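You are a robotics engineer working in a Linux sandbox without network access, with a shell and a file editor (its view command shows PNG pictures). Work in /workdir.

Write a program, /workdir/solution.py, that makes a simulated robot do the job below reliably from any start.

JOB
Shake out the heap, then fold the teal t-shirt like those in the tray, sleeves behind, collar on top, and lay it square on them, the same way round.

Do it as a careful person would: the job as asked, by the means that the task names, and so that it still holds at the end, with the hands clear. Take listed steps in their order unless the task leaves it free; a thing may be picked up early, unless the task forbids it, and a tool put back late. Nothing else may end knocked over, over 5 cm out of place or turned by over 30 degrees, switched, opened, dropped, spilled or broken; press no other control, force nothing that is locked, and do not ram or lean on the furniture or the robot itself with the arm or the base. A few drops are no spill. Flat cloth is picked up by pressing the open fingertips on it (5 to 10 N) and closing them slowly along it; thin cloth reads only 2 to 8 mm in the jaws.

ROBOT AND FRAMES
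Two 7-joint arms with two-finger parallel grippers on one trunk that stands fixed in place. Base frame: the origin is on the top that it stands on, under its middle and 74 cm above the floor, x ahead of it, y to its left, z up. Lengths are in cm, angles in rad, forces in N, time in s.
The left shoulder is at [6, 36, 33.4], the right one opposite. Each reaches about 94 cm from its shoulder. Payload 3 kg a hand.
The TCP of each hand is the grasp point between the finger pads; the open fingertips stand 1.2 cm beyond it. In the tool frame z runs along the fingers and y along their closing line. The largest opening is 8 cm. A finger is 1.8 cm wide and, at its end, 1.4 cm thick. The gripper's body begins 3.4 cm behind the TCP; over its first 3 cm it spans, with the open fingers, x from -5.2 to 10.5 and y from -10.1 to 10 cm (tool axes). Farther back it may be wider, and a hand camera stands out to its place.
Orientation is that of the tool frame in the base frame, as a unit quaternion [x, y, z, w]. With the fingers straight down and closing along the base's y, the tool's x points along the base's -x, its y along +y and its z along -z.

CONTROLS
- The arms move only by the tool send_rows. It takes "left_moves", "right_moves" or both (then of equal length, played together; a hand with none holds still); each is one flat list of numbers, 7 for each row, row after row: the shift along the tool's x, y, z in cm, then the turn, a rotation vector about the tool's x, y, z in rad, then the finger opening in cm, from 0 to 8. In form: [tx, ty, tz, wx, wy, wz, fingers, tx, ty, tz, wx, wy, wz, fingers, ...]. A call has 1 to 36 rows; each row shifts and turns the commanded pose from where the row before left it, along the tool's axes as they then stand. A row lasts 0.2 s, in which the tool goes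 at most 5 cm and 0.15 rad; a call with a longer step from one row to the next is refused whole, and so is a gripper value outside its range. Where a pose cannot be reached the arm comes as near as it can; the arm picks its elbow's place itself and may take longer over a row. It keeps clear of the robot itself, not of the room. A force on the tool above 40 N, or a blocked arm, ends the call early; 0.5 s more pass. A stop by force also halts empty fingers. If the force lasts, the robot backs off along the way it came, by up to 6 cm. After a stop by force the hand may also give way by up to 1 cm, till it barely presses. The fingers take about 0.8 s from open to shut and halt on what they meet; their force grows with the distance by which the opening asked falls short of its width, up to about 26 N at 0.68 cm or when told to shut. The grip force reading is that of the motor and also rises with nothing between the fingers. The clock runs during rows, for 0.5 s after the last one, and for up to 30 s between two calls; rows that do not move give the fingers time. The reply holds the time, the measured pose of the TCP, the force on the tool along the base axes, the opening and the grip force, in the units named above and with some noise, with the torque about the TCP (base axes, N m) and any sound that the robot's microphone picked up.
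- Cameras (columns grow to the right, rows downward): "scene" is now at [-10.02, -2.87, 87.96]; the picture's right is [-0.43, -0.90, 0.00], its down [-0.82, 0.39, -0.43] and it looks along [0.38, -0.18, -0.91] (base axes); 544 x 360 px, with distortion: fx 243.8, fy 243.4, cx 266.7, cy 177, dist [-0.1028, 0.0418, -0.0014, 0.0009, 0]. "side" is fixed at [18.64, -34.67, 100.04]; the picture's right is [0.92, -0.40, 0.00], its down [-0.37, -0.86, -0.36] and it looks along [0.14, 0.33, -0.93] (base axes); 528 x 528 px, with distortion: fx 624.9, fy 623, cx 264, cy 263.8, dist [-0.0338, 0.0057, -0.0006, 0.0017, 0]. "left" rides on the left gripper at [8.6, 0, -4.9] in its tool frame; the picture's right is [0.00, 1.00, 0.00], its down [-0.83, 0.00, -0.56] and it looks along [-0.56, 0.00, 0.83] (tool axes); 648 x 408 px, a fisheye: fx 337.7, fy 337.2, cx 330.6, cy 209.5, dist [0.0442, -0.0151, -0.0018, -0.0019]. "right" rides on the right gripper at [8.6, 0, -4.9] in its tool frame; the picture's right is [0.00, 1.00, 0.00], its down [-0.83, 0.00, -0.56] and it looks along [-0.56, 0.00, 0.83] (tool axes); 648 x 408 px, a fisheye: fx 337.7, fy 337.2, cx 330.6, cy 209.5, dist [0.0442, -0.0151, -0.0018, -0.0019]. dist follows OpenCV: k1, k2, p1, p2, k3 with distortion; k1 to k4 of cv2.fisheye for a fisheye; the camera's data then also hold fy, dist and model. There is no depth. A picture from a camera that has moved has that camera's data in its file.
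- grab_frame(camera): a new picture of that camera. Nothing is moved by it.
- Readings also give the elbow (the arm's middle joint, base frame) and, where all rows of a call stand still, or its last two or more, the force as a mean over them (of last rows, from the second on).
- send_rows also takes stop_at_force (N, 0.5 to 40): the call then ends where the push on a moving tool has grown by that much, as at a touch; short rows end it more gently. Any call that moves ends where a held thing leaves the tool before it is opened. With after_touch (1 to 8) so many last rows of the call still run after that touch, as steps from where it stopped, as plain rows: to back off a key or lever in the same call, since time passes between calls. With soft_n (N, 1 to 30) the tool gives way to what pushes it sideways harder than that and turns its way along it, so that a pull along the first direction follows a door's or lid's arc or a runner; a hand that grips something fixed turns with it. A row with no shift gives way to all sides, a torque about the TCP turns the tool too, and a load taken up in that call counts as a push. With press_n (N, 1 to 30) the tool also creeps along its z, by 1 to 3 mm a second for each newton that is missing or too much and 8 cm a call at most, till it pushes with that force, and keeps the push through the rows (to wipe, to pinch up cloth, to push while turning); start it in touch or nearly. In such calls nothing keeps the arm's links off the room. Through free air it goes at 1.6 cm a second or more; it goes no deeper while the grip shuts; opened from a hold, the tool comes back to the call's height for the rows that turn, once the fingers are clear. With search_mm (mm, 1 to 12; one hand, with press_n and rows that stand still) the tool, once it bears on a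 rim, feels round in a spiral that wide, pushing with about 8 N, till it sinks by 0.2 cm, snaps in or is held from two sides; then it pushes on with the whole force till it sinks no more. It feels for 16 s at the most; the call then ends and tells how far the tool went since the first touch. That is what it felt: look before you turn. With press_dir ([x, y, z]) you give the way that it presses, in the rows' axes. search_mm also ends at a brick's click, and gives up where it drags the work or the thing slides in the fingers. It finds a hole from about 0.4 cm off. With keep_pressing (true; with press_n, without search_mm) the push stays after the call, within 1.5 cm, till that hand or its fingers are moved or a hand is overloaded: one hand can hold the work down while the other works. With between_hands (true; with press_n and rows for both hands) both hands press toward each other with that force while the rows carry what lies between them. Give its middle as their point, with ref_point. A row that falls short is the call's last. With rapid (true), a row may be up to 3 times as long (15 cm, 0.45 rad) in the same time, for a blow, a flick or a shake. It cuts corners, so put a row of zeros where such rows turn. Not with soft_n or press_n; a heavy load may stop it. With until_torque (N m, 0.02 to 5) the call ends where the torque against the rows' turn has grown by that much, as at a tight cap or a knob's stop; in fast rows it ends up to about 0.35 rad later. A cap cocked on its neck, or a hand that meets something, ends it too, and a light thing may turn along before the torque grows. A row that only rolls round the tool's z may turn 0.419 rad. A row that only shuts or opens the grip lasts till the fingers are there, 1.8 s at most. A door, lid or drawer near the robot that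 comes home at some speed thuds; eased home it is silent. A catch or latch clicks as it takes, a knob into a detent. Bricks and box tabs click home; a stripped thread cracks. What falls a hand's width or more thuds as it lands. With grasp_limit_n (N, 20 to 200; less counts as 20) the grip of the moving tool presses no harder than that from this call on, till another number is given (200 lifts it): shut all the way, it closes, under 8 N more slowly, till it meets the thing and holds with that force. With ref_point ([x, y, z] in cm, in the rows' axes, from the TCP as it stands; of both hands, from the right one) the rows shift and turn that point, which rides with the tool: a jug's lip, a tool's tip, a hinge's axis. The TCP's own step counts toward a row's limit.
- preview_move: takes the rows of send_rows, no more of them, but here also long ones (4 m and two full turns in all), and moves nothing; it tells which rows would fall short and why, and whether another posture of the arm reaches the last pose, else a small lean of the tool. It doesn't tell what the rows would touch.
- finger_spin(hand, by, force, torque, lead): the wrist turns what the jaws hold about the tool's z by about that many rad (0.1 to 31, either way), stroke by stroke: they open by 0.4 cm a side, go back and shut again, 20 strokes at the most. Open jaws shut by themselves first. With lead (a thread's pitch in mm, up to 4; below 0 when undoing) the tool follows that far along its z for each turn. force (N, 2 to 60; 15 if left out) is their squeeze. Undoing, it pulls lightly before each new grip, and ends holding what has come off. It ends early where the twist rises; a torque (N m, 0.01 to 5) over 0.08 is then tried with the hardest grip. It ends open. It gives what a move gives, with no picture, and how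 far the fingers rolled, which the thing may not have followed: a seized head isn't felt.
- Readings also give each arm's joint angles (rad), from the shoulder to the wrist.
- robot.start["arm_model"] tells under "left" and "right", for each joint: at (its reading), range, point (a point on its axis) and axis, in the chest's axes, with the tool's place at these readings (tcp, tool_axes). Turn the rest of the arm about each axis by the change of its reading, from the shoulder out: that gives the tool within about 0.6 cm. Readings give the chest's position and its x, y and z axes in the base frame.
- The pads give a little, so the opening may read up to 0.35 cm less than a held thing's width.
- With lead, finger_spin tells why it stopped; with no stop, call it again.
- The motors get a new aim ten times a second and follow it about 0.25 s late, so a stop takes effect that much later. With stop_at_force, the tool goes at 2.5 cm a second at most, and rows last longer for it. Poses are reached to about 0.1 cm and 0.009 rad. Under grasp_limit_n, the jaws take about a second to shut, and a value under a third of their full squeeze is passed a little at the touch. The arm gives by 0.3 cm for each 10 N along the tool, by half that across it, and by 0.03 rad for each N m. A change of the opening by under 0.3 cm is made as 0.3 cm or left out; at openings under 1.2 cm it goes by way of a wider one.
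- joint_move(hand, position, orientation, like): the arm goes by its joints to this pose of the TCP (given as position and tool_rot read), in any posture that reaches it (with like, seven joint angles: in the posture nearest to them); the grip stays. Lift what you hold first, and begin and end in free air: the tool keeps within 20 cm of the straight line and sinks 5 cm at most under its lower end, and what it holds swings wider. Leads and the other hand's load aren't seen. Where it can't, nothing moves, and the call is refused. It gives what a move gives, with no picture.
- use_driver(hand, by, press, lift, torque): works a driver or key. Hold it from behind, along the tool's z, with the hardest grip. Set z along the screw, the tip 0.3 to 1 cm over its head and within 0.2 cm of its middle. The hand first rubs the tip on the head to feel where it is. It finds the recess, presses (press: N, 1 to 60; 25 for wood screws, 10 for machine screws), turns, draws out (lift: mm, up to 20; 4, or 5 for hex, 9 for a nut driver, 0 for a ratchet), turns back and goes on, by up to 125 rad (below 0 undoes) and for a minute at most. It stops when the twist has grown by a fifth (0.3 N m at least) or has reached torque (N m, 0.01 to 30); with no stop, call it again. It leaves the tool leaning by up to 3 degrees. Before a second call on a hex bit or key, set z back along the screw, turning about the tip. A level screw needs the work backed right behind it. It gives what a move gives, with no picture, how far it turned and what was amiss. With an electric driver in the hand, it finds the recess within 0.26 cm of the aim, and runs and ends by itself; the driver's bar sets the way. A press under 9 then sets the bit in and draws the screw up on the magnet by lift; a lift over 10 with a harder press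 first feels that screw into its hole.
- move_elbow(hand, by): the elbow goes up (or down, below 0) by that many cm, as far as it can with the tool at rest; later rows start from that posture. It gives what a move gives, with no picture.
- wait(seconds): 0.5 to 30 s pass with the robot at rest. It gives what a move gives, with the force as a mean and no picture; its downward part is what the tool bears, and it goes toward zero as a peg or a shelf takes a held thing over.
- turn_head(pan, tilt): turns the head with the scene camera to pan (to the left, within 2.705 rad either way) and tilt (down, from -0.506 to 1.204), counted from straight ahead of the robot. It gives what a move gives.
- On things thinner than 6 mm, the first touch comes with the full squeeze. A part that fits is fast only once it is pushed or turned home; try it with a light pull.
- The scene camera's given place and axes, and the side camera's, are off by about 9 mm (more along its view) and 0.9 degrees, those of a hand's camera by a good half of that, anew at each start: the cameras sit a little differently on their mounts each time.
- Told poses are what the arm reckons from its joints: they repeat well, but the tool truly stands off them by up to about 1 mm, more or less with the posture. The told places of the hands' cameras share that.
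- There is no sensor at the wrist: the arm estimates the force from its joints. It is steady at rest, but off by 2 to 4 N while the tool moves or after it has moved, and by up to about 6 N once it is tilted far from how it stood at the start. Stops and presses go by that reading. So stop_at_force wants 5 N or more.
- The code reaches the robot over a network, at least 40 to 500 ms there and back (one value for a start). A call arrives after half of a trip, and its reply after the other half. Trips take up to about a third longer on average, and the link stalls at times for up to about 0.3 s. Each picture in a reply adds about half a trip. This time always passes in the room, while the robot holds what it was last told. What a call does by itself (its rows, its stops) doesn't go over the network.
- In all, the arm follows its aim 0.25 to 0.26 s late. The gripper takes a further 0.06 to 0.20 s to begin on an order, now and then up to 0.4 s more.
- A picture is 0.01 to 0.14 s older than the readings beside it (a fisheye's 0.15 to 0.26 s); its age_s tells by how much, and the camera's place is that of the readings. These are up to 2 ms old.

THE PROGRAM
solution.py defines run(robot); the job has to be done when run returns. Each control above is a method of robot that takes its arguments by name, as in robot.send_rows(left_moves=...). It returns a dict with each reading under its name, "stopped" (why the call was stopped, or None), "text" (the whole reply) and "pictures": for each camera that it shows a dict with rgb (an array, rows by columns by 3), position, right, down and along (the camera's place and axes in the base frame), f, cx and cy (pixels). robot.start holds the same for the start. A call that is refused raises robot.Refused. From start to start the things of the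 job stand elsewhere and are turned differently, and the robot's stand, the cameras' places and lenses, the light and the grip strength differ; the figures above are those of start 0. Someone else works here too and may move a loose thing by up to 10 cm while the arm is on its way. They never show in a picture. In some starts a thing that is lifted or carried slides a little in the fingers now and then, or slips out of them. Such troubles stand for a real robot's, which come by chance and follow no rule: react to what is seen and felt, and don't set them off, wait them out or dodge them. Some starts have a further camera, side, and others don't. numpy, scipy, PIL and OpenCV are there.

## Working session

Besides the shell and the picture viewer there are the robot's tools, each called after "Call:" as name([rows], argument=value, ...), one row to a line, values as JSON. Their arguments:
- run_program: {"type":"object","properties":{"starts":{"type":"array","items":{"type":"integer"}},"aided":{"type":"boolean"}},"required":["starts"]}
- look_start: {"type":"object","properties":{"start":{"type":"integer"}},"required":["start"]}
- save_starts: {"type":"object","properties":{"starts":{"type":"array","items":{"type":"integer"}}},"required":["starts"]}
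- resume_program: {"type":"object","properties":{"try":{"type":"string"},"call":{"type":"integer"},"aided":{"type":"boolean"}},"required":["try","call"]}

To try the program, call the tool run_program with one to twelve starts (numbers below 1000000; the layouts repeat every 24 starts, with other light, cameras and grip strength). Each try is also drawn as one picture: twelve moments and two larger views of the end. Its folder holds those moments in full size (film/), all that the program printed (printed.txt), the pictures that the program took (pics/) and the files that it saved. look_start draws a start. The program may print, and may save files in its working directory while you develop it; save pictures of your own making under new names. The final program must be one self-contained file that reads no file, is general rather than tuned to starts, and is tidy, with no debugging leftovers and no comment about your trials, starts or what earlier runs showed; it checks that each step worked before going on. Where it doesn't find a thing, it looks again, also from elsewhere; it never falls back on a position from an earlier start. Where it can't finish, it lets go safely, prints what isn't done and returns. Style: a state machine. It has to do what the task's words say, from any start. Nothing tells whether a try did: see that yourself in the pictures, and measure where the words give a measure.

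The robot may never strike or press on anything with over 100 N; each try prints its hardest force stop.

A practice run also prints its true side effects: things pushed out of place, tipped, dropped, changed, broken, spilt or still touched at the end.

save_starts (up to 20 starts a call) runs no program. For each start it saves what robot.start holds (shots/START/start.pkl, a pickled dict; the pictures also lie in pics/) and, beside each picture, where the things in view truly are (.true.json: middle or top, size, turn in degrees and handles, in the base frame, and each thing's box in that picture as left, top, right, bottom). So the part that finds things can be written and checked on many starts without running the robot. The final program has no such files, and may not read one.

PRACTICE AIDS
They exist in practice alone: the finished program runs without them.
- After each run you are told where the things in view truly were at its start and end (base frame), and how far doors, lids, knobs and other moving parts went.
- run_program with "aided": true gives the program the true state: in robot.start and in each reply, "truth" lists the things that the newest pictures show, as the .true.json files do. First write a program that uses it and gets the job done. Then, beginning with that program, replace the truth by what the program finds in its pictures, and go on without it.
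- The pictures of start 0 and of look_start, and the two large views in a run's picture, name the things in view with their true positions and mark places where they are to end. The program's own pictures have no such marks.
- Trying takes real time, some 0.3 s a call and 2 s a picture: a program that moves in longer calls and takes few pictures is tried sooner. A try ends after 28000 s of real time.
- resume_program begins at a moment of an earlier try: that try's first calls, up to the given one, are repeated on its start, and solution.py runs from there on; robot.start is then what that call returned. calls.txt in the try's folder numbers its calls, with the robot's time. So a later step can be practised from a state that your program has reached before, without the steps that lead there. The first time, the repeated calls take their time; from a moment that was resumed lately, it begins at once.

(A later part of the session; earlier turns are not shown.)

Call:
run_program(starts=[0,1,2,3,4,5,6,7,8,9,10,11], aided=true)

```text
start 0: the program ran to its end; ended at 209 s after 96 calls; force stops 0; side effects: none; picture: runs/022_start0/film.png
truly, at the start (base frame, cm): teal t-shirt middle [24.9, -18.8, 3.2], its own corners (two of the hem, then the upper outer ends) [[32.8, -19.4, 0.1], [25.5, -19.2, 0.1], [21.3, -8.3, 0.1], [29.2, -27.2, 0.1]], the middle of its top edge [16.9, -15.4, 0.5], 21% lying open
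truly, at the end (base frame, cm): teal t-shirt middle [37.5, -4.1, 0.8], its own corners (two of the hem, then the upper outer ends) [[59.0, -19.5, 0.2], [55.2, 5.9, 0.2], [29.3, 12.5, 0.7], [28.1, -20.2, 0.1]], the middle of its top edge [23.1, -2.6, 0.8], 82% lying open

start 1: the program ran to its end; ended at 193 s after 97 calls; force stops 0; side effects: none; picture: runs/022_start1/film.png
truly, at the start (base frame, cm): teal t-shirt middle [21.2, -19.4, 3.2], its own corners (two of the hem, then the upper outer ends) [[29.1, -18.9, 0.1], [21.9, -19.8, 0.1], [16.2, -9.6, 0.1], [26.8, -27.1, 0.1]], the middle of its top edge [12.8, -17.2, 0.5], 21% lying open
truly, at the end (base frame, cm): teal t-shirt middle [40.7, -5.0, 0.3], its own corners (two of the hem, then the upper outer ends) [[46.4, 20.2, 0.2], [20.8, 10.6, 0.3], [21.0, -20.1, 1.1], [64.8, -8.8, -3.3]], the middle of its top edge [46.1, -24.0, 0.2], 97% lying open

start 2: the program ran to its end; ended at 270 s after 147 calls; force stops 1, the hardest at 40 N; side effects: none; picture: runs/022_start2/film.png
truly, at the start (base frame, cm): teal t-shirt middle [33.4, -32.6, 3.2], its own corners (two of the hem, then the upper outer ends) [[40.8, -35.4, 0.1], [33.8, -33.2, 0.1], [32.8, -21.6, 0.1], [35.3, -41.9, 0.1]], the middle of its top edge [26.6, -27.2, 0.5], 21% lying open
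truly, at the end (base frame, cm): teal t-shirt middle [49.3, 35.1, 6.1], its own corners (two of the hem, then the upper outer ends) [[43.1, 28.8, 4.9], [46.9, 43.2, 5.0], [44.8, 41.3, 5.1], [42.4, 29.1, 5.1]], the middle of its top edge [35.4, 37.5, 4.7], 31% lying open; folded teal t-shirt middle [47.0, 35.5, 3.5], turned 85.0 degrees; folded teal t-shirt middle [46.0, 35.7, 1.4], turned 82.0 degrees; t-shirt tray middle [46.4, 35.1, 1.2], turned 84.0 degrees

start 3: the program ran to its end; ended at 205 s after 95 calls; force stops 0; side effects: none; picture: runs/022_start3/film.png
truly, at the start (base frame, cm): teal t-shirt middle [23.1, -18.0, 3.2], its own corners (two of the hem, then the upper outer ends) [[31.0, -18.6, 0.1], [23.7, -18.4, 0.1], [19.6, -7.5, 0.1], [27.4, -26.4, 0.1]], the middle of its top edge [15.1, -14.6, 0.5], 20% lying open
truly, at the end (base frame, cm): teal t-shirt middle [38.7, -3.8, 0.5], its own corners (two of the hem, then the upper outer ends) [[17.1, -18.0, 2.3], [17.5, 10.3, 1.7], [50.1, 18.0, 1.2], [50.1, -23.2, 1.1]], the middle of its top edge [59.1, -4.1, 0.2], 91% lying open

start 4: the program ran to its end; ended at 219 s after 112 calls; force stops 0; side effects: none; picture: runs/022_start4/film.png
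truly, at the start (base frame, cm): teal t-shirt middle [35.5, -21.8, 3.2], its own corners (two of the hem, then the upper outer ends) [[43.4, -21.2, 0.1], [36.2, -22.2, 0.1], [30.3, -12.1, 0.1], [41.2, -29.4, 0.1]], the middle of its top edge [27.1, -19.8, 0.5], 20% lying open
truly, at the end (base frame, cm): teal t-shirt middle [44.2, -3.6, 0.5], its own corners (two of the hem, then the upper outer ends) [[21.7, -18.5, 2.3], [22.2, 12.1, 1.3], [57.1, 13.6, 1.9], [56.7, -19.3, 1.7]], the middle of its top edge [64.5, -3.9, 0.3], 90% lying open

start 5: the program ran to its end; ended at 211 s after 96 calls; force stops 0; side effects: none; picture: runs/022_start5/film.png
truly, at the start (base frame, cm): teal t-shirt middle [27.4, -26.2, 3.2], its own corners (two of the hem, then the upper outer ends) [[35.3, -26.9, 0.1], [28.0, -26.6, 0.1], [23.9, -15.7, 0.1], [31.7, -34.6, 0.1]], the middle of its top edge [19.4, -22.7, 0.5], 20% lying open
truly, at the end (base frame, cm): teal t-shirt middle [36.0, -6.5, 0.8], its own corners (two of the hem, then the upper outer ends) [[27.2, -33.0, 0.2], [50.2, -12.7, 1.8], [33.3, 12.8, 0.9], [52.1, -16.0, 0.1]], the middle of its top edge [42.0, 8.1, 0.3], 56% lying open

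start 6: the program ran to its end; ended at 223 s after 119 calls; force stops 0; side effects: none; picture: runs/022_start6/film.png
truly, at the start (base frame, cm): teal t-shirt middle [33.2, -32.2, 3.2], its own corners (two of the hem, then the upper outer ends) [[40.8, -29.9, 0.1], [34.0, -32.4, 0.1], [26.1, -23.8, 0.1], [40.4, -38.4, 0.1]], the middle of its top edge [24.5, -31.9, 0.5], 20% lying open
truly, at the end (base frame, cm): teal t-shirt middle [49.2, 35.5, 5.9], its own corners (two of the hem, then the upper outer ends) [[45.1, 23.9, 0.6], [44.3, 41.0, 4.7], [45.8, 34.5, 4.7], [43.4, 30.9, 6.1]], the middle of its top edge [35.6, 34.8, 4.3], 33% lying open; folded teal t-shirt middle [47.7, 35.8, 3.5], turned 96.0 degrees; folded teal t-shirt middle [46.5, 35.0, 1.4], turned 93.0 degrees; t-shirt tray middle [47.2, 35.3, 1.2], turned 95.0 degrees

start 7: the program ran to its end; ended at 191 s after 104 calls; force stops 0; side effects: none; picture: runs/022_start7/film.png
truly, at the start (base frame, cm): teal t-shirt middle [30.0, -22.2, 3.2], its own corners (two of the hem, then the upper outer ends) [[37.7, -24.0, 0.1], [30.5, -22.7, 0.1], [28.0, -11.4, 0.1], [33.1, -31.1, 0.1]], the middle of its top edge [22.5, -17.6, 0.5], 21% lying open
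truly, at the end (base frame, cm): teal t-shirt middle [44.5, -9.6, 0.6], its own corners (two of the hem, then the upper outer ends) [[23.0, -24.3, 2.1], [22.7, 6.3, 0.6], [54.3, 2.4, 1.3], [57.8, -25.2, 2.1]], the middle of its top edge [65.0, -8.4, 0.7], 85% lying open

start 8: the program ran to its end; ended at 280 s after 130 calls; force stops 2, the hardest at 40 N; side effects: none; picture: runs/022_start8/film.png
truly, at the start (base frame, cm): teal t-shirt middle [26.6, -29.3, 3.2], its own corners (two of the hem, then the upper outer ends) [[34.5, -28.5, 0.1], [27.3, -29.7, 0.1], [21.2, -19.7, 0.1], [32.5, -36.8, 0.1]], the middle of its top edge [18.1, -27.5, 0.5], 20% lying open
truly, at the end (base frame, cm): teal t-shirt middle [38.1, -3.6, 0.7], its own corners (two of the hem, then the upper outer ends) [[28.9, -29.9, 0.2], [46.7, -6.7, 2.7], [27.5, 14.2, 2.3], [55.9, -14.8, 0.8]], the middle of its top edge [49.7, 8.6, 0.2], 66% lying open

start 9: the program ran to its end; ended at 183 s after 95 calls; force stops 0; side effects: none; picture: runs/022_start9/film.png
truly, at the start (base frame, cm): teal t-shirt middle [29.6, -26.5, 3.2], its own corners (two of the hem, then the upper outer ends) [[37.4, -27.3, 0.1], [30.2, -26.9, 0.1], [26.3, -15.9, 0.1], [33.7, -35.0, 0.1]], the middle of its top edge [21.6, -22.8, 0.5], 20% lying open
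truly, at the end (base frame, cm): teal t-shirt middle [39.3, -3.5, 0.5], its own corners (two of the hem, then the upper outer ends) [[20.2, -19.7, 1.6], [21.9, 11.1, 1.6], [50.9, 19.5, 0.1], [51.5, -20.9, 1.9]], the middle of its top edge [59.3, -3.9, 0.2], 88% lying open

start 10: the program ran to its end; ended at 178 s after 93 calls; force stops 0; side effects: none; picture: runs/022_start10/film.png
truly, at the start (base frame, cm): teal t-shirt middle [29.0, -28.7, 3.2], its own corners (two of the hem, then the upper outer ends) [[36.7, -30.7, 0.1], [29.6, -29.2, 0.1], [27.3, -17.8, 0.1], [32.0, -37.7, 0.1]], the middle of its top edge [21.7, -24.0, 0.5], 20% lying open
truly, at the end (base frame, cm): teal t-shirt middle [37.8, -7.5, 0.7], its own corners (two of the hem, then the upper outer ends) [[21.1, -15.0, 1.4], [24.1, 7.3, 2.1], [50.3, 12.6, 0.9], [39.7, -21.1, 0.1]], the middle of its top edge [58.0, -9.0, 0.5], 78% lying open

start 11: the program ran to its end; ended at 205 s after 106 calls; force stops 0; side effects: none; picture: runs/022_start11/film.png
truly, at the start (base frame, cm): teal t-shirt middle [28.3, -22.7, 3.2], its own corners (two of the hem, then the upper outer ends) [[36.0, -24.6, 0.1], [28.9, -23.2, 0.1], [26.5, -11.8, 0.1], [31.3, -31.7, 0.1]], the middle of its top edge [21.0, -18.0, 0.5], 21% lying open
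truly, at the end (base frame, cm): teal t-shirt middle [44.6, -8.3, 0.4], its own corners (two of the hem, then the upper outer ends) [[23.9, -24.3, 2.0], [25.8, 7.1, 1.7], [57.7, 7.2, 1.8], [57.5, -25.5, 1.5]], the middle of its top edge [64.6, -8.3, 0.4], 88% lying open
```

```bash
cd /workdir && cat tmp/lg.py tmp/insp.py && python3 tmp/lg.py 022 0 1 2 3 4 5
```

```text
import sys,re,glob
run=int(sys.argv[1])
for s in sys.argv[2:]:
    print('==',s)
    out=[]
    for l in open(f'/workdir/runs/{run:03d}_start{s}/log.txt'):
        l=l.strip()
        if l.startswith('[STATE'):
            m=re.match(r'\[STATE (\w+)\] t=(\S+)',l)
            if m.group(1) not in('inspect','spread'): out.append(f'\n {m.group(2)} {m.group(1)}')
        elif l.startswith('[pinched'): out.append('gap'+'/'.join(re.findall(r'gap=(\S+)',l)))
        elif l.startswith('[up') or l.startswith('[taut'):
            y=[float(x) for x in re.findall(r'[LR] \[[^,]+, ([^,]+),',l)]; out.append(f'{l[1:3]}{y[0]-y[1]:.1f}')
        elif l.startswith('inspect'): out.append('| '+re.sub(r'(\d\.\d)\d(?=[,\]])',r'\1',l[8:]).replace(' cut False',''))
        elif l.startswith('SHORT') and 'as was asked' not in l: out.append('!!'+l[6:150])
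        elif l.startswith('SETBACK'): out.append('!!'+l[:45])
        elif l.startswith('no route'): out.append('noroute')
        elif l.split(' ')[0] in('measure','pile','check','side','fix'): out.append('| '+l)
    print(' '.join(out))
import sys,re
from stage import *
# insp.py RUN starts... : top views taken from high up, one row per start
run=int(sys.argv[1]); starts=[a for a in sys.argv[2:] if '=' not in a]; opt=dict(a.split('=') for a in sys.argv[2:] if '=' in a)
n=int(opt.get('n',6)); res=float(opt.get('res',4.0)); skip=int(opt.get('skip',0))
rows=[]
for s in starts:
    ims=[]
    for f in pics(run,s,'left'):
        c=load(f)
        if c['position'][2]>50 and c['position'][0]>39 and c['position'][1]<10:
            ims.append(tile(f,f"{s}:{f.split('/')[-1][:3]}",res,(12,70,-36,30)))
    ims=ims[skip:skip+n]
    while len(ims)<n: ims.append(np.zeros((int(58*res),int(66*res),3),np.uint8))
    rows+=ims
sheet(rows,int(opt.get('c',n)))
== 0

 0.0 survey | pile [41.47, 39.06] -12.83 [17.15, 20.7] 341.6 [2.43, -0.49] 
 33.3 shake_out gap0.69/7.99 
 54.1 take_end gap0.46/0.46 up45.3 | area 1026.04 hem [55.8, -10.0] 176.88 0.41 neck -15.77 28.75 0.65 motif 0.0 near 21.0 
 83.3 take_hem gap0.26/0.59 up28.3 | area 1465.52 hem [16.8, -3.3] -4.54 0.35 neck 0.34 41.69 0.68 motif 0.0 near 21.0 
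 113.1 take_shoulders gap0.33/0.33 up26.4 | area 1378.8 hem [59.5, -5.1] 178.17 0.29 neck 1.92 41.33 0.81 motif 22.04 near 21.0 
 146.0 take_hem gap0.59/0.2 up28.7 | area 1407.28 hem [17.4, -3.5] 3.27 0.19 neck -0.57 41.97 0.76 motif 0.0 near 21.0 
 177.1 take_shoulders gap0.26/0.23 up26.4 | area 1233.24 hem [59.9, -6.0] -179.07 1.23 neck 3.29 38.96 0.61 motif 21.44 near 21.0
== 1

 0.0 survey | pile [44.8, 38.89] 14.53 [17.54, 21.44] 362.8 [2.75, 0.71] 
 27.8 shake_out gap0.57/8.01 
 47.9 take_end gap0.55/0.34 up47.5 | area 1077.24 hem [44.5, -23.9] 103.74 1.04 neck 17.26 7.63 0.67 motif 0.0 near 21.0 
 73.1 take_corners gap0.44/0.36 up47.9 | area 1088.64 hem [57.9, -9.0] -178.48 0.41 neck 13.26 30.64 0.68 motif 0.0 near 21.0 
 105.0 take_hem gap0.26/0.21 up28.5 | area 1374.32 hem [18.0, -3.6] 0.62 0.25 neck 1.09 41.67 0.79 motif 0.0 near 21.0 
 133.3 take_shoulders gap0.31/0.31 up26.1 | area 1212.88 hem [57.8, -5.5] 176.04 0.76 neck 2.33 36.38 0.67 motif 20.04 near 21.0 
 159.9 take_corners gap0.44/0.36 up28.1 | area 1439.88 hem [34.2, 16.6] -73.25 0.46 neck -0.16 41.18 0.51 motif 21.76 near 21.0
== 2

 0.0 survey | pile [47.4, 35.8] -4.87 [17.9, 22.05] 381.72 [3.02, -0.35] 
 26.9 shake_out gap0.41/7.99 
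 45.6 take_end gap0.4/0.22 up46.3 | area 1001.0 hem [46.4, -23.7] 105.55 1.03 neck -0.82 36.36 0.72 motif 0.0 near 24.6 
 70.7 take_corners !!stopped in row 8 (left hand): the force on the tool passed its limit at 40 N (the readings are from after the stop); the commanded pose is now t !!SETBACK the pinch was stopped | area 995.08 hem [47.0, -23.9] 108.4 1.11 neck -2.94 36.23 0.71 motif 0.0 near 24.8 
 86.4 shake_out gap0.41/7.97 
 105.0 take_end gap0.41/0.29 up46.0 | area 1054.56 hem [47.7, 8.6] -104.89 1.11 neck 2.51 37.65 0.66 motif 21.68 near 24.8 
 129.1 take_corners gap0.32/0.38 up34.8 | area 1460.36 hem [38.9, 14.7] -77.39 0.25 neck 1.72 40.97 0.46 motif 0.0 near 25.0 
 157.1 take_hem gap0.29/0.31 up28.8 | area 1408.96 hem [22.2, -5.1] -1.72 0.32 neck 1.26 41.43 0.51 motif 0.0 near 25.0 
 185.4 fold_sides | side 1 [17.41, 34.82] gap0.59/0.56 | side -1 [17.23, 34.74] gap0.23/0.52 
 211.4 fold_hem | measure [21.8, -5.89] 0.0 width 19.0 length 43.75 out 0.38 gap0.23/0.43 
 231.7 stack | pile [47.23, 35.45] -4.54 [17.74, 21.78] 372.08 [2.89, -0.32] | measure [43.59, -6.97] 0.09 width 20.24 length 23.47 out 0.3 gap0.72/0.68 
 259.1 check
== 3

 0.0 survey | pile [43.01, 38.43] -12.4 [17.3, 20.94] 349.56 [2.63, -0.57] 
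 31.9 shake_out gap0.57/8.01 
 52.2 take_end gap0.36/0.36 up46.8 | area 1026.76 hem [55.8, -3.6] -165.51 1.59 neck -5.41 26.12 0.7 motif 0.0 near 21.0 
 80.1 take_corners gap0.36/0.34 up46.4 | area 1082.88 hem [57.6, -8.2] -177.81 0.38 neck 14.69 31.02 0.67 motif 0.0 near 21.0 
 111.7 take_hem gap0.78/0.29 up28.6 | area 1401.2 hem [17.3, -3.9] -3.61 0.27 neck 0.61 41.74 0.77 motif 0.0 near 21.0 
 143.1 take_shoulders gap0.65/0.29 up26.2 | area 1226.64 hem [58.4, -5.1] 178.35 0.57 neck 1.33 37.36 0.59 motif 21.36 near 21.0 
 173.6 take_hem gap0.34/0.36 up28.5 | area 1367.52 hem [15.8, -3.6] -1.23 0.29 neck 1.71 41.74 0.89 motif 0.0 near 21.0
== 4

 0.0 survey | pile [50.37, 40.92] 1.58 [17.53, 21.6] 363.8 [2.78, 0.04] 
 34.2 shake_out gap0.35/8.0 
 53.4 take_end gap0.35/0.7 up47.6 | area 1053.52 hem [54.6, -5.9] -169.4 1.64 neck 15.14 9.83 1.09 motif 0.0 near 24.6 
 82.6 take_corners gap0.58/0.35 up48.0 | area 1105.72 hem [61.7, -8.6] -177.81 0.41 neck 12.8 27.26 1.6 motif 0.0 near 25.0 
 110.2 take_hem gap0.17/0.0 !!SETBACK the cloth is not in the fingers | area 1094.72 hem [61.2, -8.5] -178.06 0.48 neck 14.96 30.63 0.69 motif 0.0 near 25.0 
 130.0 take_hem gap0.23/0.43 up28.3 | area 1363.08 hem [23.3, -3.9] -0.73 0.21 neck 1.18 40.24 0.78 motif 0.0 near 25.0 
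 159.1 take_shoulders gap0.46/0.23 up26.6 | area 1356.36 hem [64.0, -3.6] -177.05 0.46 neck 2.14 41.2 0.7 motif 21.4 near 25.0 
 186.6 take_hem gap0.23/0.61 up28.6 | area 1379.56 hem [20.9, -3.1] -2.72 0.24 neck 0.05 41.91 0.77 motif 0.0 near 24.8
== 5

 0.0 survey | pile [41.59, 39.52] 3.29 [17.08, 20.72] 340.6 [2.63, 0.17] 
 34.0 shake_out gap0.51/8.0 
 54.7 take_end gap0.51/0.39 up47.5 | area 1060.8 hem [43.9, -24.2] 101.65 0.99 neck -0.04 37.65 0.73 motif 0.0 near 21.0 
 83.8 take_corners gap0.35/0.35 up46.7 | area 1118.72 hem [58.4, -8.9] -179.75 0.43 neck 13.04 31.17 0.68 motif 0.0 near 21.0 
 113.1 take_hem gap0.23/0.2 up28.7 | area 1290.88 hem [19.8, -2.9] -0.95 0.25 neck 1.09 39.5 0.91 motif 0.0 near 21.0 
 146.9 take_shoulders gap0.31/0.27 up26.6 | area 1202.68 hem [58.5, -6.2] 174.64 0.86 neck 7.89 35.97 0.64 motif 19.48 near 21.0 
 180.4 take_corners gap0.59/0.31 up46.0 | area 820.08 hem [47.0, -0.6] -153.58 1.17 neck 13.15 24.93 2.1 motif 0.0 near 21.0
```

```bash
cd /workdir && python3 tmp/lg.py 022 6 7 8 9 10 11; cd tmp && python3 insp.py 022 0 1 2 3 n=6 res=4
```

```text
== 6

 0.0 survey | pile [47.34, 36.37] 5.35 [17.72, 22.06] 377.6 [2.95, 0.21] 
 31.9 shake_out gap0.51/8.0 
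 50.2 take_end gap0.47/0.35 up46.9 | area 1059.96 hem [55.9, -6.3] -170.32 1.62 neck 13.0 30.95 0.66 motif 0.0 near 25.0 
 78.3 take_corners gap0.43/0.23 up47.8 | area 1114.28 hem [62.5, -8.0] -175.12 0.42 neck 14.75 31.78 0.67 motif 0.0 near 24.8 
 104.1 take_hem gap0.23/0.2 up28.5 | area 1389.12 hem [23.4, -4.9] -0.05 0.4 neck -0.94 40.07 0.62 motif 0.0 near 24.8 
 130.7 fold_sides | side 1 [23.64, 30.43] gap0.2/0.27 | side -1 [18.24, 33.24] gap0.27/0.31 
 159.8 fold_hem | measure [21.01, -4.73] -0.05 width 20.11 length 43.57 out 0.35 gap0.31/0.16 
 180.6 stack | pile [47.87, 35.91] 5.41 [17.7, 21.84] 372.92 [2.98, 0.18] | measure [41.86, -4.31] -0.15 width 20.72 length 23.3 out 0.33 gap0.86/0.62 
 211.1 check
== 7

 0.0 survey | pile [47.86, 33.92] 19.19 [17.81, 21.84] 375.24 [2.79, 0.89] 
 35.7 shake_out gap0.41/7.99 
 54.6 take_end gap0.38/0.32 up49.6 | area 1031.96 hem [53.9, -13.5] -171.49 1.59 neck 14.22 29.26 0.69 motif 0.0 near 25.0 
 80.2 take_corners gap0.38/0.38 up48.5 | area 1109.16 hem [62.4, -14.8] -178.2 0.44 neck 14.48 31.27 0.67 motif 0.0 near 25.0 
 105.6 take_hem gap0.38/0.83 up28.2 | area 1483.6 hem [21.2, -9.1] -2.04 0.34 neck 0.57 42.43 0.71 motif 0.0 near 25.0 
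 133.1 take_shoulders gap0.32/0.25 up26.1 | area 1263.76 hem [63.7, -11.6] 177.71 0.42 neck -0.92 39.27 0.58 motif 20.8 near 25.0 
 160.5 take_hem gap0.76/0.72 up28.5 | area 1327.76 hem [21.0, -9.6] 0.24 0.38 neck -1.12 42.84 0.85 motif 0.0 near 25.2
== 8

 0.0 survey | pile [43.78, 39.0] 1.03 [17.26, 20.91] 350.96 [2.79, 0.12] 
 33.8 shake_out gap0.41/7.99 
 54.9 take_end gap0.4/0.38 up48.0 | area 968.84 hem [42.6, -24.6] 104.52 1.25 neck 12.78 13.98 0.74 motif 0.0 near 21.0 
 84.4 take_corners !!stopped in row 8 (left hand): the force on the tool passed its limit at 40 N (the readings are from after the stop); the commanded pose is now t !!SETBACK the pinch was stopped | area 960.68 hem [43.3, -24.5] 107.08 1.33 neck -4.49 37.3 0.72 motif 0.0 near 21.0 
 103.8 shake_out !!stopped in row 9 (left hand): the force on the tool passed its limit at 40 N (the readings are from after the stop); the commanded pose is now t !!SETBACK the pinch was stopped | area 954.52 hem [43.1, -24.5] 106.15 1.3 neck 15.2 3.24 0.83 motif 0.0 near 21.0 
 121.2 shake_out gap0.36/7.97 
 140.5 take_end gap0.36/0.25 up42.6 | area 940.6 hem [43.4, -18.4] 104.62 1.27 neck -3.99 34.67 0.78 motif 4.68 near 21.0 
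 169.5 take_corners gap0.86/0.4 up42.4 | area 1044.4 hem [55.7, -1.1] -174.67 0.4 neck 12.22 30.27 0.72 motif 0.0 near 21.0 
 199.9 take_hem gap0.74/0.27 up28.4 | area 1321.68 hem [19.6, -4.6] -0.67 0.33 neck -0.1 39.22 0.54 motif 22.0 near 21.0 
 229.1 shake_out gap0.38/7.99 
 248.9 take_end gap0.38/0.27 up43.8 | area 974.8 hem [54.2, -0.7] -171.77 1.4 neck 11.87 28.86 0.7 motif 0.0 near 21.0
== 9

 0.0 survey | pile [41.6, 39.04] 10.17 [17.16, 20.85] 344.52 [2.63, 0.51] 
 29.0 shake_out gap0.35/7.99 
 47.7 take_end gap0.32/0.32 up47.5 | area 1077.6 hem [56.5, -3.6] -166.92 1.62 neck 12.54 32.02 0.65 motif 0.0 near 21.0 
 72.9 take_corners gap0.43/0.32 up47.4 | area 1084.24 hem [57.6, -8.0] -178.42 0.33 neck 12.5 27.18 1.59 motif 0.0 near 21.0 
 99.8 take_hem gap0.24/0.22 up28.6 | area 1413.28 hem [17.9, -3.8] 0.45 0.27 neck -0.51 41.85 0.73 motif 0.0 near 21.0 
 128.2 take_shoulders gap0.3/0.24 up26.1 | area 1352.8 hem [59.4, -4.9] 178.66 0.38 neck 1.85 41.06 0.76 motif 20.2 near 21.0 
 156.4 take_hem gap0.3/0.32 up28.8 | area 1345.72 hem [18.7, -3.0] -2.26 0.27 neck 3.16 38.75 0.81 motif 0.0 near 21.0
== 10

 0.0 survey | pile [44.34, 39.96] 7.05 [17.58, 21.41] 362.52 [2.78, 0.36] 
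 27.9 shake_out gap0.66/8.0 
 47.4 take_end gap0.43/0.39 up46.6 | area 1063.84 hem [44.5, -23.5] 103.94 1.11 neck -1.16 37.44 0.78 motif 0.0 near 21.0 
 74.3 take_corners gap0.47/0.43 up47.5 | area 1068.72 hem [57.4, -8.3] -178.67 0.33 neck 13.94 30.42 0.73 motif 0.0 near 21.0 
 99.5 take_hem gap0.66/0.66 up28.6 | area 1214.92 hem [19.9, -3.7] -3.25 0.26 neck 0.65 37.53 0.84 motif 0.0 near 21.0 
 125.0 take_shoulders gap0.31/0.78 up26.9 | area 1113.0 hem [55.2, -11.4] 167.9 0.73 neck -13.1 27.35 3.57 motif 4.04 near 21.0 
 150.9 take_hem gap0.43/0.74 up27.4 | area 1177.52 hem [19.1, -6.7] -3.17 0.43 neck 2.48 37.06 0.82 motif 0.0 near 21.0
== 11

 0.0 survey | pile [48.2, 33.39] -6.83 [17.62, 21.56] 366.08 [2.74, -0.37] 
 37.5 shake_out gap0.58/7.99 
 56.9 take_end gap0.34/0.54 up47.9 | area 1096.08 hem [43.9, -28.9] 100.42 1.05 neck -0.22 37.6 0.69 motif 0.0 near 24.8 
 84.7 take_corners gap0.61/0.48 up47.8 | area 1085.68 hem [62.1, -13.4] -178.83 0.36 neck -14.6 30.13 0.72 motif 0.0 near 25.0 
 112.1 take_hem gap0.27/0.71 up28.4 | area 1291.44 hem [23.3, -8.0] -0.96 0.21 neck -0.09 39.43 0.76 motif 0.0 near 25.0 
 143.0 take_shoulders gap0.24/0.24 up26.9 | area 1233.28 hem [64.1, -11.0] 175.94 0.58 neck 5.7 37.4 0.64 motif 20.8 near 25.0 
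 175.7 take_hem gap0.24/0.2 up28.7 | area 1332.28 hem [23.4, -8.0] -0.95 0.26 neck 1.1 39.84 0.75 motif 0.0 near 24.8
```

View /workdir/tmp/o.png

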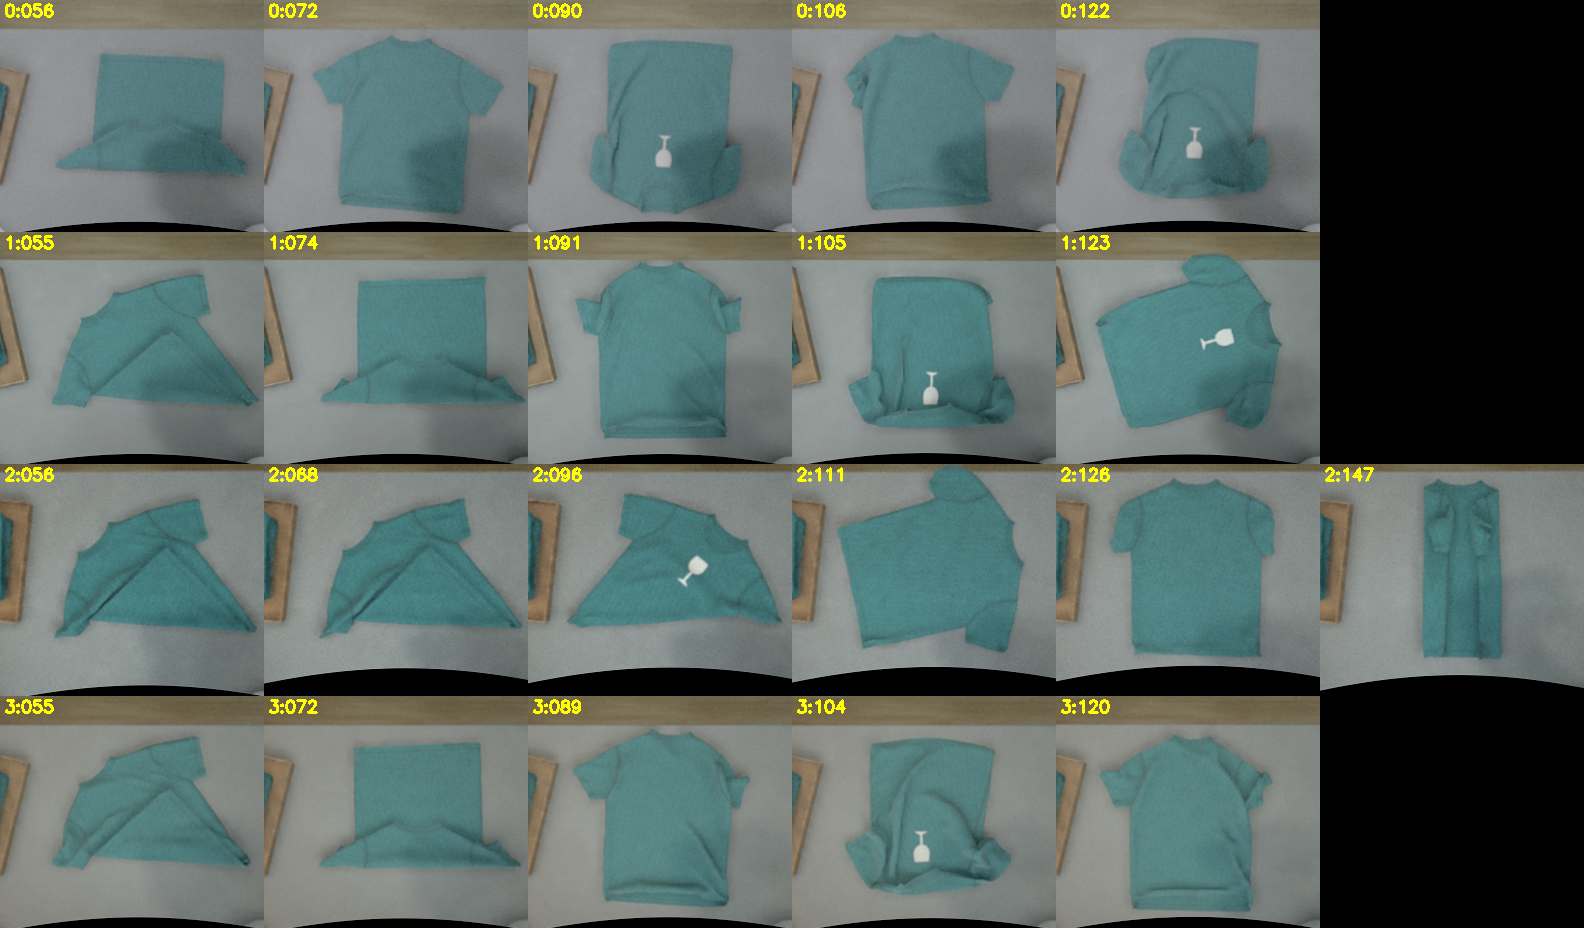

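```bash
cd /workdir/tmp && python3 insp.py 022 4 5 6 7 n=6 res=4 && cp o.png o1.png && python3 insp.py 022 8 9 10 11 n=6 res=4 && cp o.png o2.png
```

```text
(no output)
```

View /workdir/tmp/o1.png

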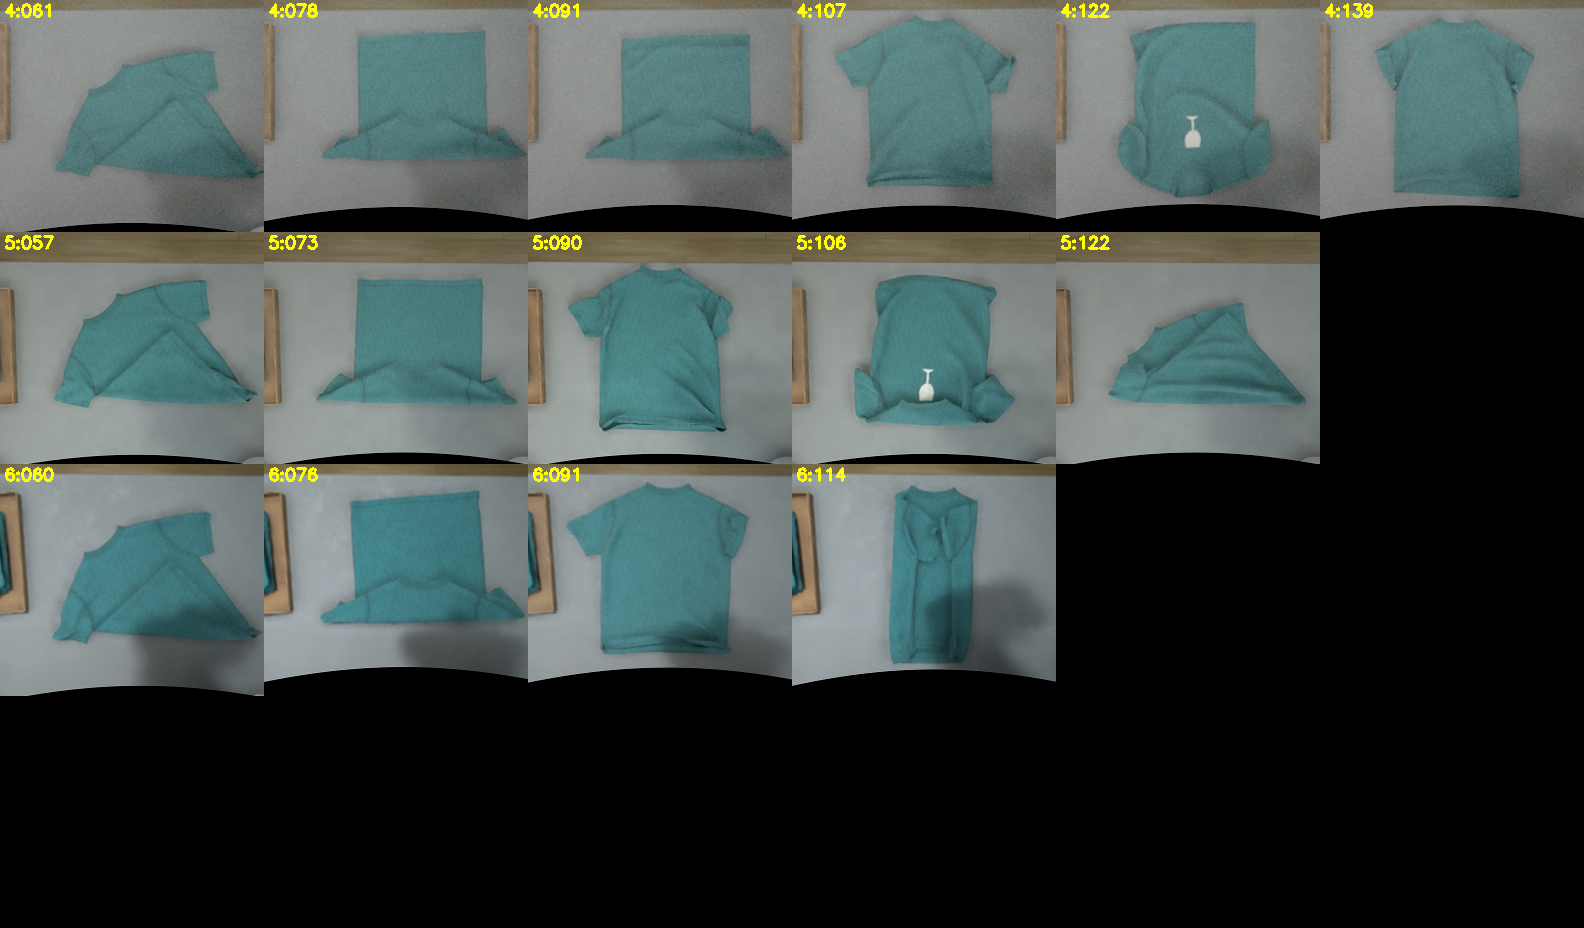

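View /workdir/tmp/o2.png

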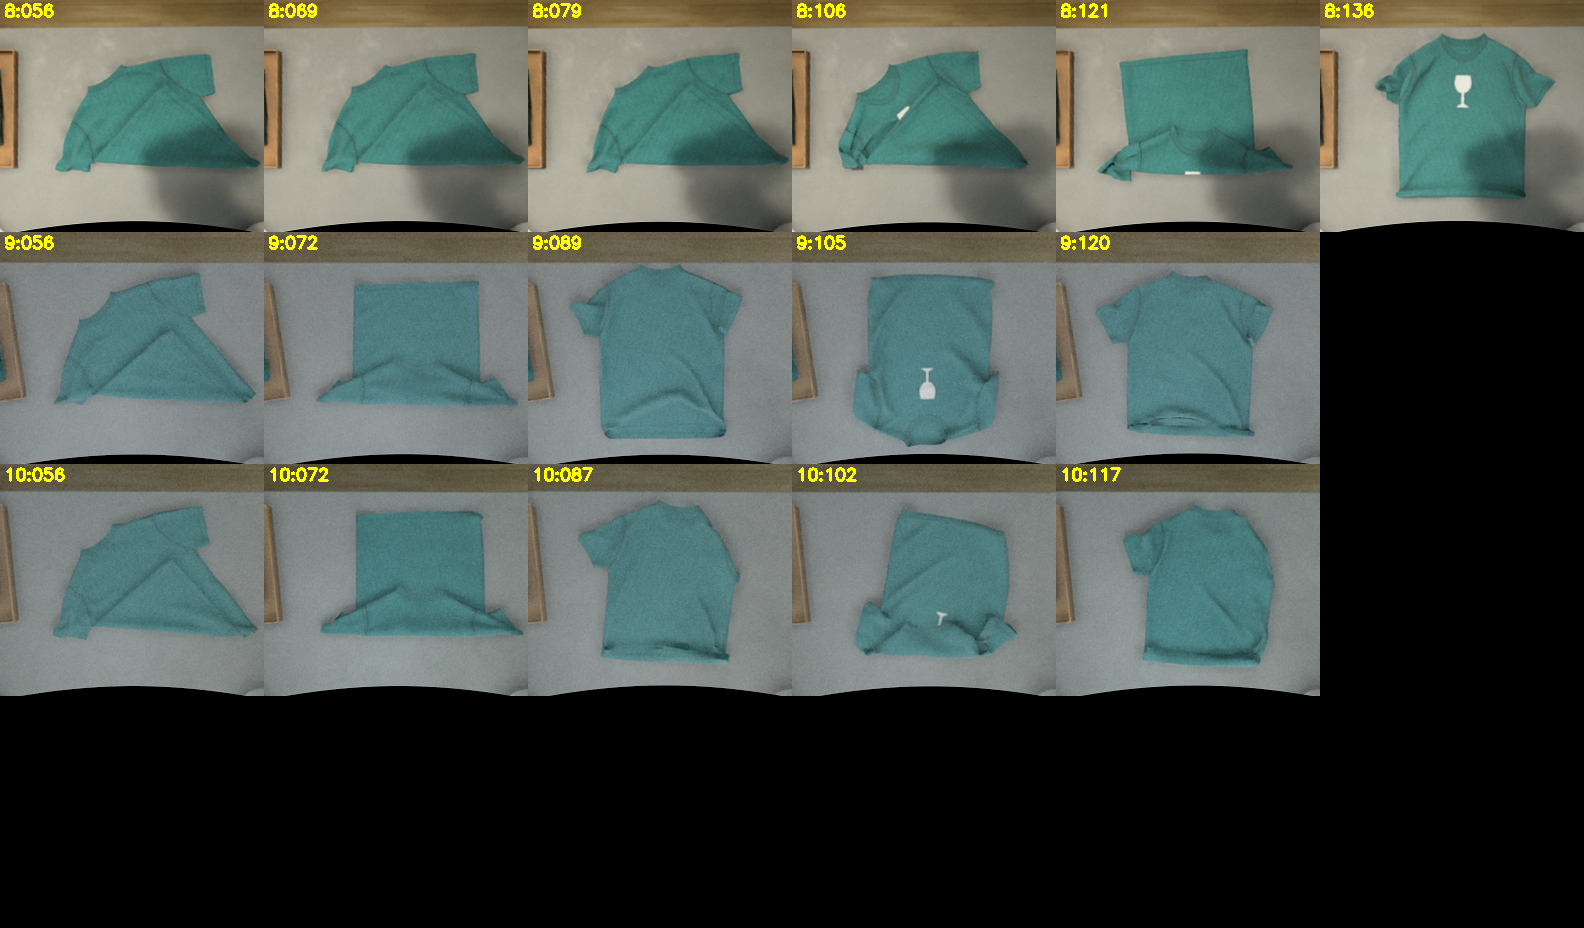

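View /workdir/runs/022_start2/film.png

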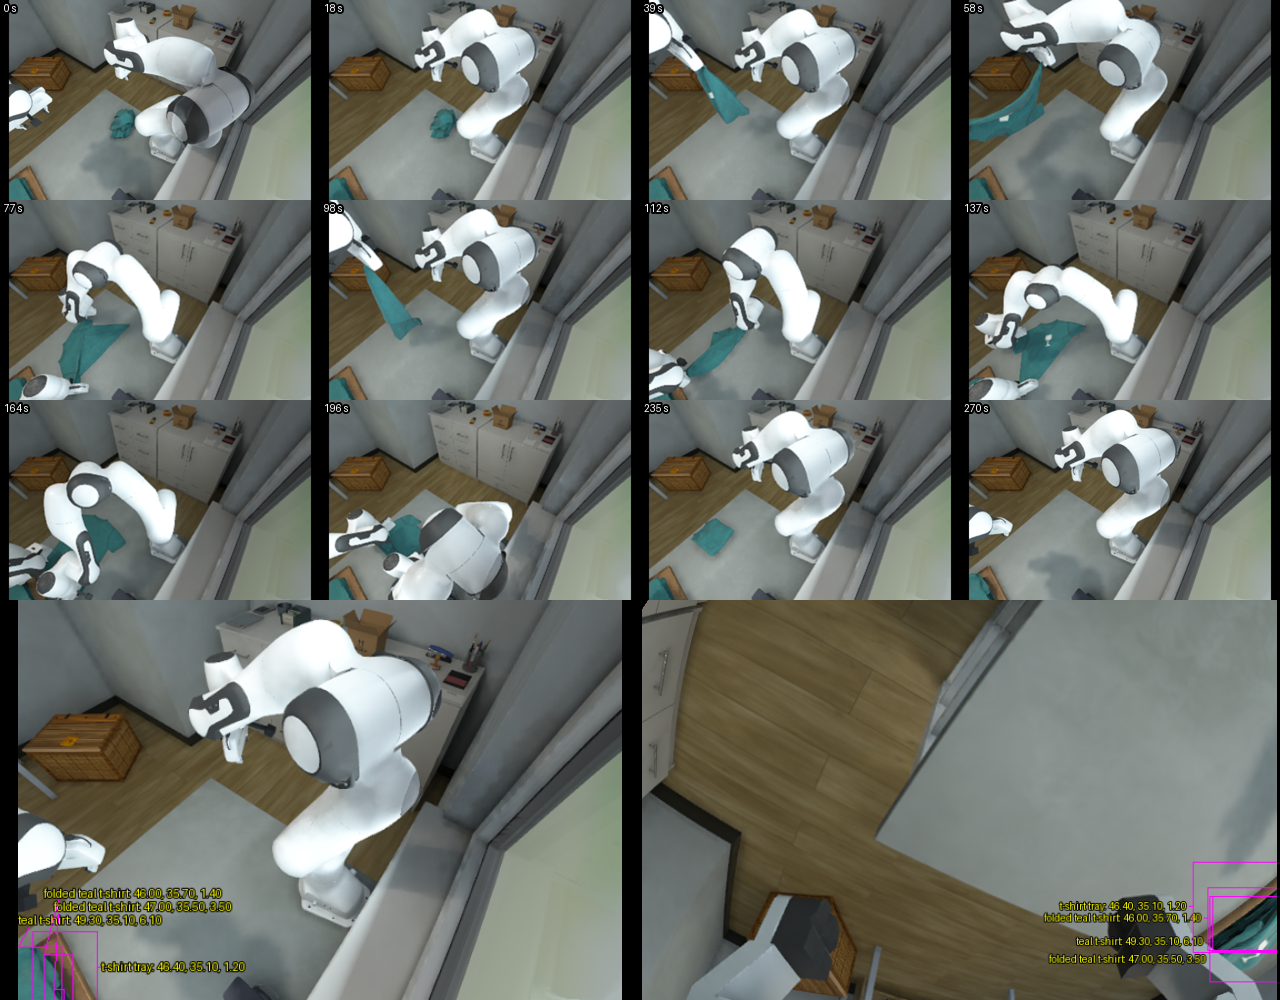

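```bash
cd /workdir/tmp && ls ../runs/022_start2/pics | grep png | tail -8; ls ../runs/022_start6/pics | grep png | tail -8; cat crop.py o.py stage.py; tail -12 ../runs/022_start2/log.txt | cut -c1-330; tail -8 ../runs/022_start6/log.txt | cut -c1-330
```

```text
096_left.png
111_left.png
126_left.png
147_left.png
158_left.png
161_left.png
174_left.png
176_left.png
060_left.png
076_left.png
091_left.png
114_left.png
125_left.png
129_left.png
142_left.png
144_left.png
import sys
from stage import *
# crop.py run start n:x0,y0,x1,y1 ...
run,start=int(sys.argv[1]),int(sys.argv[2]); ims=[]
for a in sys.argv[3:]:
    n,*b=a.split(':')
    f=glob.glob(f'/workdir/runs/{run:03d}_start{start}/pics/{int(n):03d}_*.png')[0]
    im=gam(cv2.imread(f)[...,::-1])
    if b: x0,y0,x1,y1=map(int,b[0].split(',')); im=im[y0:y1,x0:x1]
    s=min(530/im.shape[1],440/im.shape[0]); im=cv2.resize(im,None,fx=s,fy=s,interpolation=cv2.INTER_CUBIC)
    o=np.zeros((440,530,3),np.uint8); o[:im.shape[0],:im.shape[1]]=im[:440,:530]; cv2.putText(o,n,(4,16),0,.55,(255,255,0),2); ims.append(o)
sheet(ims,min(3,len(ims)))
import sys
from stage import *
# usage: o.py run start  n n n ... [z=] [box=] [res=] [c=]
run,start=int(sys.argv[1]),int(sys.argv[2]); z=0.8; box=(14,70,-30,20); res=10; cols=3; ns=[]
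for a in sys.argv[3:]:
    if a.startswith('z='): z=float(a[2:])
    elif a.startswith('box='): box=tuple(map(int,a[4:].split(',')))
    elif a.startswith('res='): res=float(a[4:])
    elif a.startswith('c='): cols=int(a[2:])
    else: ns.append(int(a))
ims=[]
for n in ns:
    f=glob.glob(f'/workdir/runs/{run:03d}_start{start}/pics/{n:03d}_*.png')[0]
    o=grid(gam(ortho(load(f),z,*box,res)),box[1],box[3],res); cv2.putText(o,str(n),(30,30),0,.55,(255,255,0),2); ims.append(o)
sheet(ims,min(cols,len(ims)))
import sys,glob
from geo import *
def gam(im):
    g=np.log(0.5)/np.log(np.clip(np.median(im[im>0])/255,0.1,0.9)); return (255*(im/255.)**min(g,1)).astype(np.uint8)
def tile(f,tag='',res=5.4,box=(12,68,-40,35)):
    c=load(f); o=gam(ortho(c,0.3,*box,res)); cv2.putText(o,tag,(4,16),0,.55,(255,255,0),2); return o
def sheet(ims,cols=4,out='/workdir/tmp/o.png'):
    ims=list(ims)
    while len(ims)%cols: ims.append(np.zeros_like(ims[0]))
    save(out,np.vstack([np.hstack(ims[i:i+cols]) for i in range(0,len(ims),cols)]))
def pics(run,start,cam): return [f for f in sorted(glob.glob(f'/workdir/runs/{run:03d}_start{start}/pics/*_{cam}.png')) if '/000_' not in f]
def lib(*names):
    G={}
    exec('\n'.join(open(f'/workdir/dev/{n}.py').read() for n in names),G); return G
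class Draw:
    def __init__(s,view,box=(8,72,-42,40),k=1.0):
        s.k=k; s.box=box; r=np.clip(view.rgb*130,0,255).astype(np.uint8); r[view.unseen]//=2
        a=[int((box[0]-4)*5),int((box[1]-4)*5),int((box[2]+56)*5),int((box[3]+56)*5)]
        s.im=cv2.resize(np.ascontiguousarray(r[a[0]:a[1],a[2]:a[3]][::-1,::-1]),None,fx=k,fy=k,interpolation=cv2.INTER_CUBIC)
    def px(s,p): return (int(round(((s.box[3]-p[1])*5-.5)*s.k-.5)),int(round(((s.box[1]-p[0])*5-.5)*s.k-.5)))
    def dots(s,P,c,r=1):
        for p in np.atleast_2d(P): cv2.circle(s.im,s.px(p),r,c,-1 if r<3 else 1)
    def text(s,t,row=0): cv2.putText(s.im,t,(3,14+15*row),0,.45,(255,255,0),1,cv2.LINE_AA)
measure [21.8, -5.89] 0.0 width 19.0 length 43.75 out 0.38
[pinched] t=224.5 real=1629 L [23.46, 1.35, 1.6, -1.57, 0.01, -0.2] gap=0.23 F=[-0.8, 1.1, 6.3] R [23.43, -13.02, 1.69, 1.57, 0.01, 0.15] gap=0.43 F=[1.3, 1.9, 7.7]
[landed] t=229.1 real=1653 L [60.16, 1.84, 3.57, -1.57, -0.31, -0.19] gap=0.23 F=[-0.2, 0.9, -0.9] R [60.17, -13.24, 3.59, 1.57, -0.31, 0.2] gap=0.43 F=[1.0, -0.1, -2.1]
[STATE stack] t=231.7 real=1665 L [60.07, 1.79, 13.56, -1.57, -0.31, -0.2] gap=3.55 F=[-1.3, 0.9, -1.0] R [60.18, -13.2, 13.62, 1.57, -0.31, 0.2] gap=3.53 F=[0.6, -0.5, -1.3]
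  TRUTH  {'centre': [53.7, -5.9, 1.4], 'top_z': 4.3, 'own_corners': [[62.9, -9.6, 1.7], [61.8, 0.6, 1.5], [54.6, -0.4, 0.9], [56.5, -11.5, 0.9]], 'neck': [65.7, -3.8, 0.2], 'lies_open': 0.29}
pile [47.23, 35.45] -4.54 [17.74, 21.78] 372.08 [2.89, -0.32]
  TRUTH  {'centre': [53.7, -5.9, 1.4], 'top_z': 4.3, 'own_corners': [[62.9, -9.6, 1.7], [61.8, 0.6, 1.5], [54.6, -0.4, 0.9], [56.5, -11.5, 0.9]], 'neck': [65.7, -3.8, 0.2], 'lies_open': 0.29}
measure [43.59, -6.97] 0.09 width 20.24 length 23.47 out 0.3
[pinched] t=245.3 real=1704 L [45.01, 1.22, 2.14, -1.48, 0.02, -0.15] gap=0.72 F=[0.8, 2.2, 6.9] R [46.4, -14.59, 2.01, 1.67, -0.01, 0.15] gap=0.68 F=[2.1, -0.6, 7.5]
[stacked] t=256.4 real=1782 L [55.95, 42.73, 8.0, -1.65, -0.01, -0.15] gap=0.68 F=[-3.2, 2.0, -1.1] R [54.82, 26.56, 8.05, 1.49, -0.0, 0.15] gap=0.65 F=[0.5, 1.5, -1.1]
[STATE check] t=259.1 real=1798 L [57.56, 42.89, 14.78, -1.65, -0.0, -0.15] gap=3.47 F=[-1.2, 2.3, -1.1] R [56.27, 26.58, 14.73, 1.49, 0.0, 0.21] gap=3.55 F=[2.5, 2.2, -3.7]
  TRUTH  {'centre': [49.3, 35.1, 6.1], 'top_z': 8.8, 'own_corners': [[43.1, 28.8, 4.9], [46.9, 43.2, 5.0], [44.8, 41.3, 5.1], [42.4, 29.1, 5.1]], 'neck': [35.4, 37.5, 4.7], 'lies_open': 0.31}
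  TRUTH  {'centre': [51.7, -6.1, 1.5], 'top_z': 5.7, 'own_corners': [[59.7, -11.1, 1.6], [58.4, -3.1, 3.1], [53.4, -7.3, 2.0], [56.6, -9.8, 0.8]], 'neck': [63.9, -6.5, 0.2], 'lies_open': 0.3}
pile [47.87, 35.91] 5.41 [17.7, 21.84] 372.92 [2.98, 0.18]
  TRUTH  {'centre': [51.7, -6.1, 1.5], 'top_z': 5.7, 'own_corners': [[59.7, -11.1, 1.6], [58.4, -3.1, 3.1], [53.4, -7.3, 2.0], [56.6, -9.8, 0.8]], 'neck': [63.9, -6.5, 0.2], 'lies_open': 0.3}
measure [41.86, -4.31] -0.15 width 20.72 length 23.3 out 0.33
[pinched] t=197.1 real=1385 L [45.22, 3.47, 2.15, -1.73, -0.02, -0.15] gap=0.86 F=[0.8, 0.6, 5.3] R [42.39, -12.77, 2.32, 1.42, 0.02, 0.14] gap=0.62 F=[0.9, 0.5, 7.6]
[stacked] t=208.1 real=1478 L [55.23, 44.9, 7.9, -1.48, -0.01, -0.15] gap=0.82 F=[-0.7, -0.5, 1.1] R [56.93, 28.46, 8.09, 1.66, 0.1, 0.25] gap=0.55 F=[-1.8, -0.8, 2.4]
[STATE check] t=211.1 real=1496 L [56.69, 45.13, 14.83, -1.48, -0.0, -0.15] gap=3.51 F=[0.5, -0.7, -0.3] R [58.33, 28.39, 14.87, 1.66, 0.1, 0.3] gap=3.55 F=[0.3, 0.6, 0.9]
  TRUTH  {'centre': [49.2, 35.5, 5.9], 'top_z': 9.1, 'own_corners': [[45.1, 23.9, 0.6], [44.3, 41.0, 4.7], [45.8, 34.5, 4.7], [43.4, 30.9, 6.1]], 'neck': [35.6, 34.8, 4.3], 'lies_open': 0.33}
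```

```bash
cd /workdir/tmp && python3 crop.py 022 2 147:200,0,450,290 161:170,10,480,290 158:170,10,480,290 174:170,10,480,290 176 && cp o.png o1.png && python3 crop.py 022 6 114:200,0,450,290 129:170,10,480,290 125:170,10,480,290 142:170,10,480,290 144 && cp o.png o2.png
```

```text
(no output)
```

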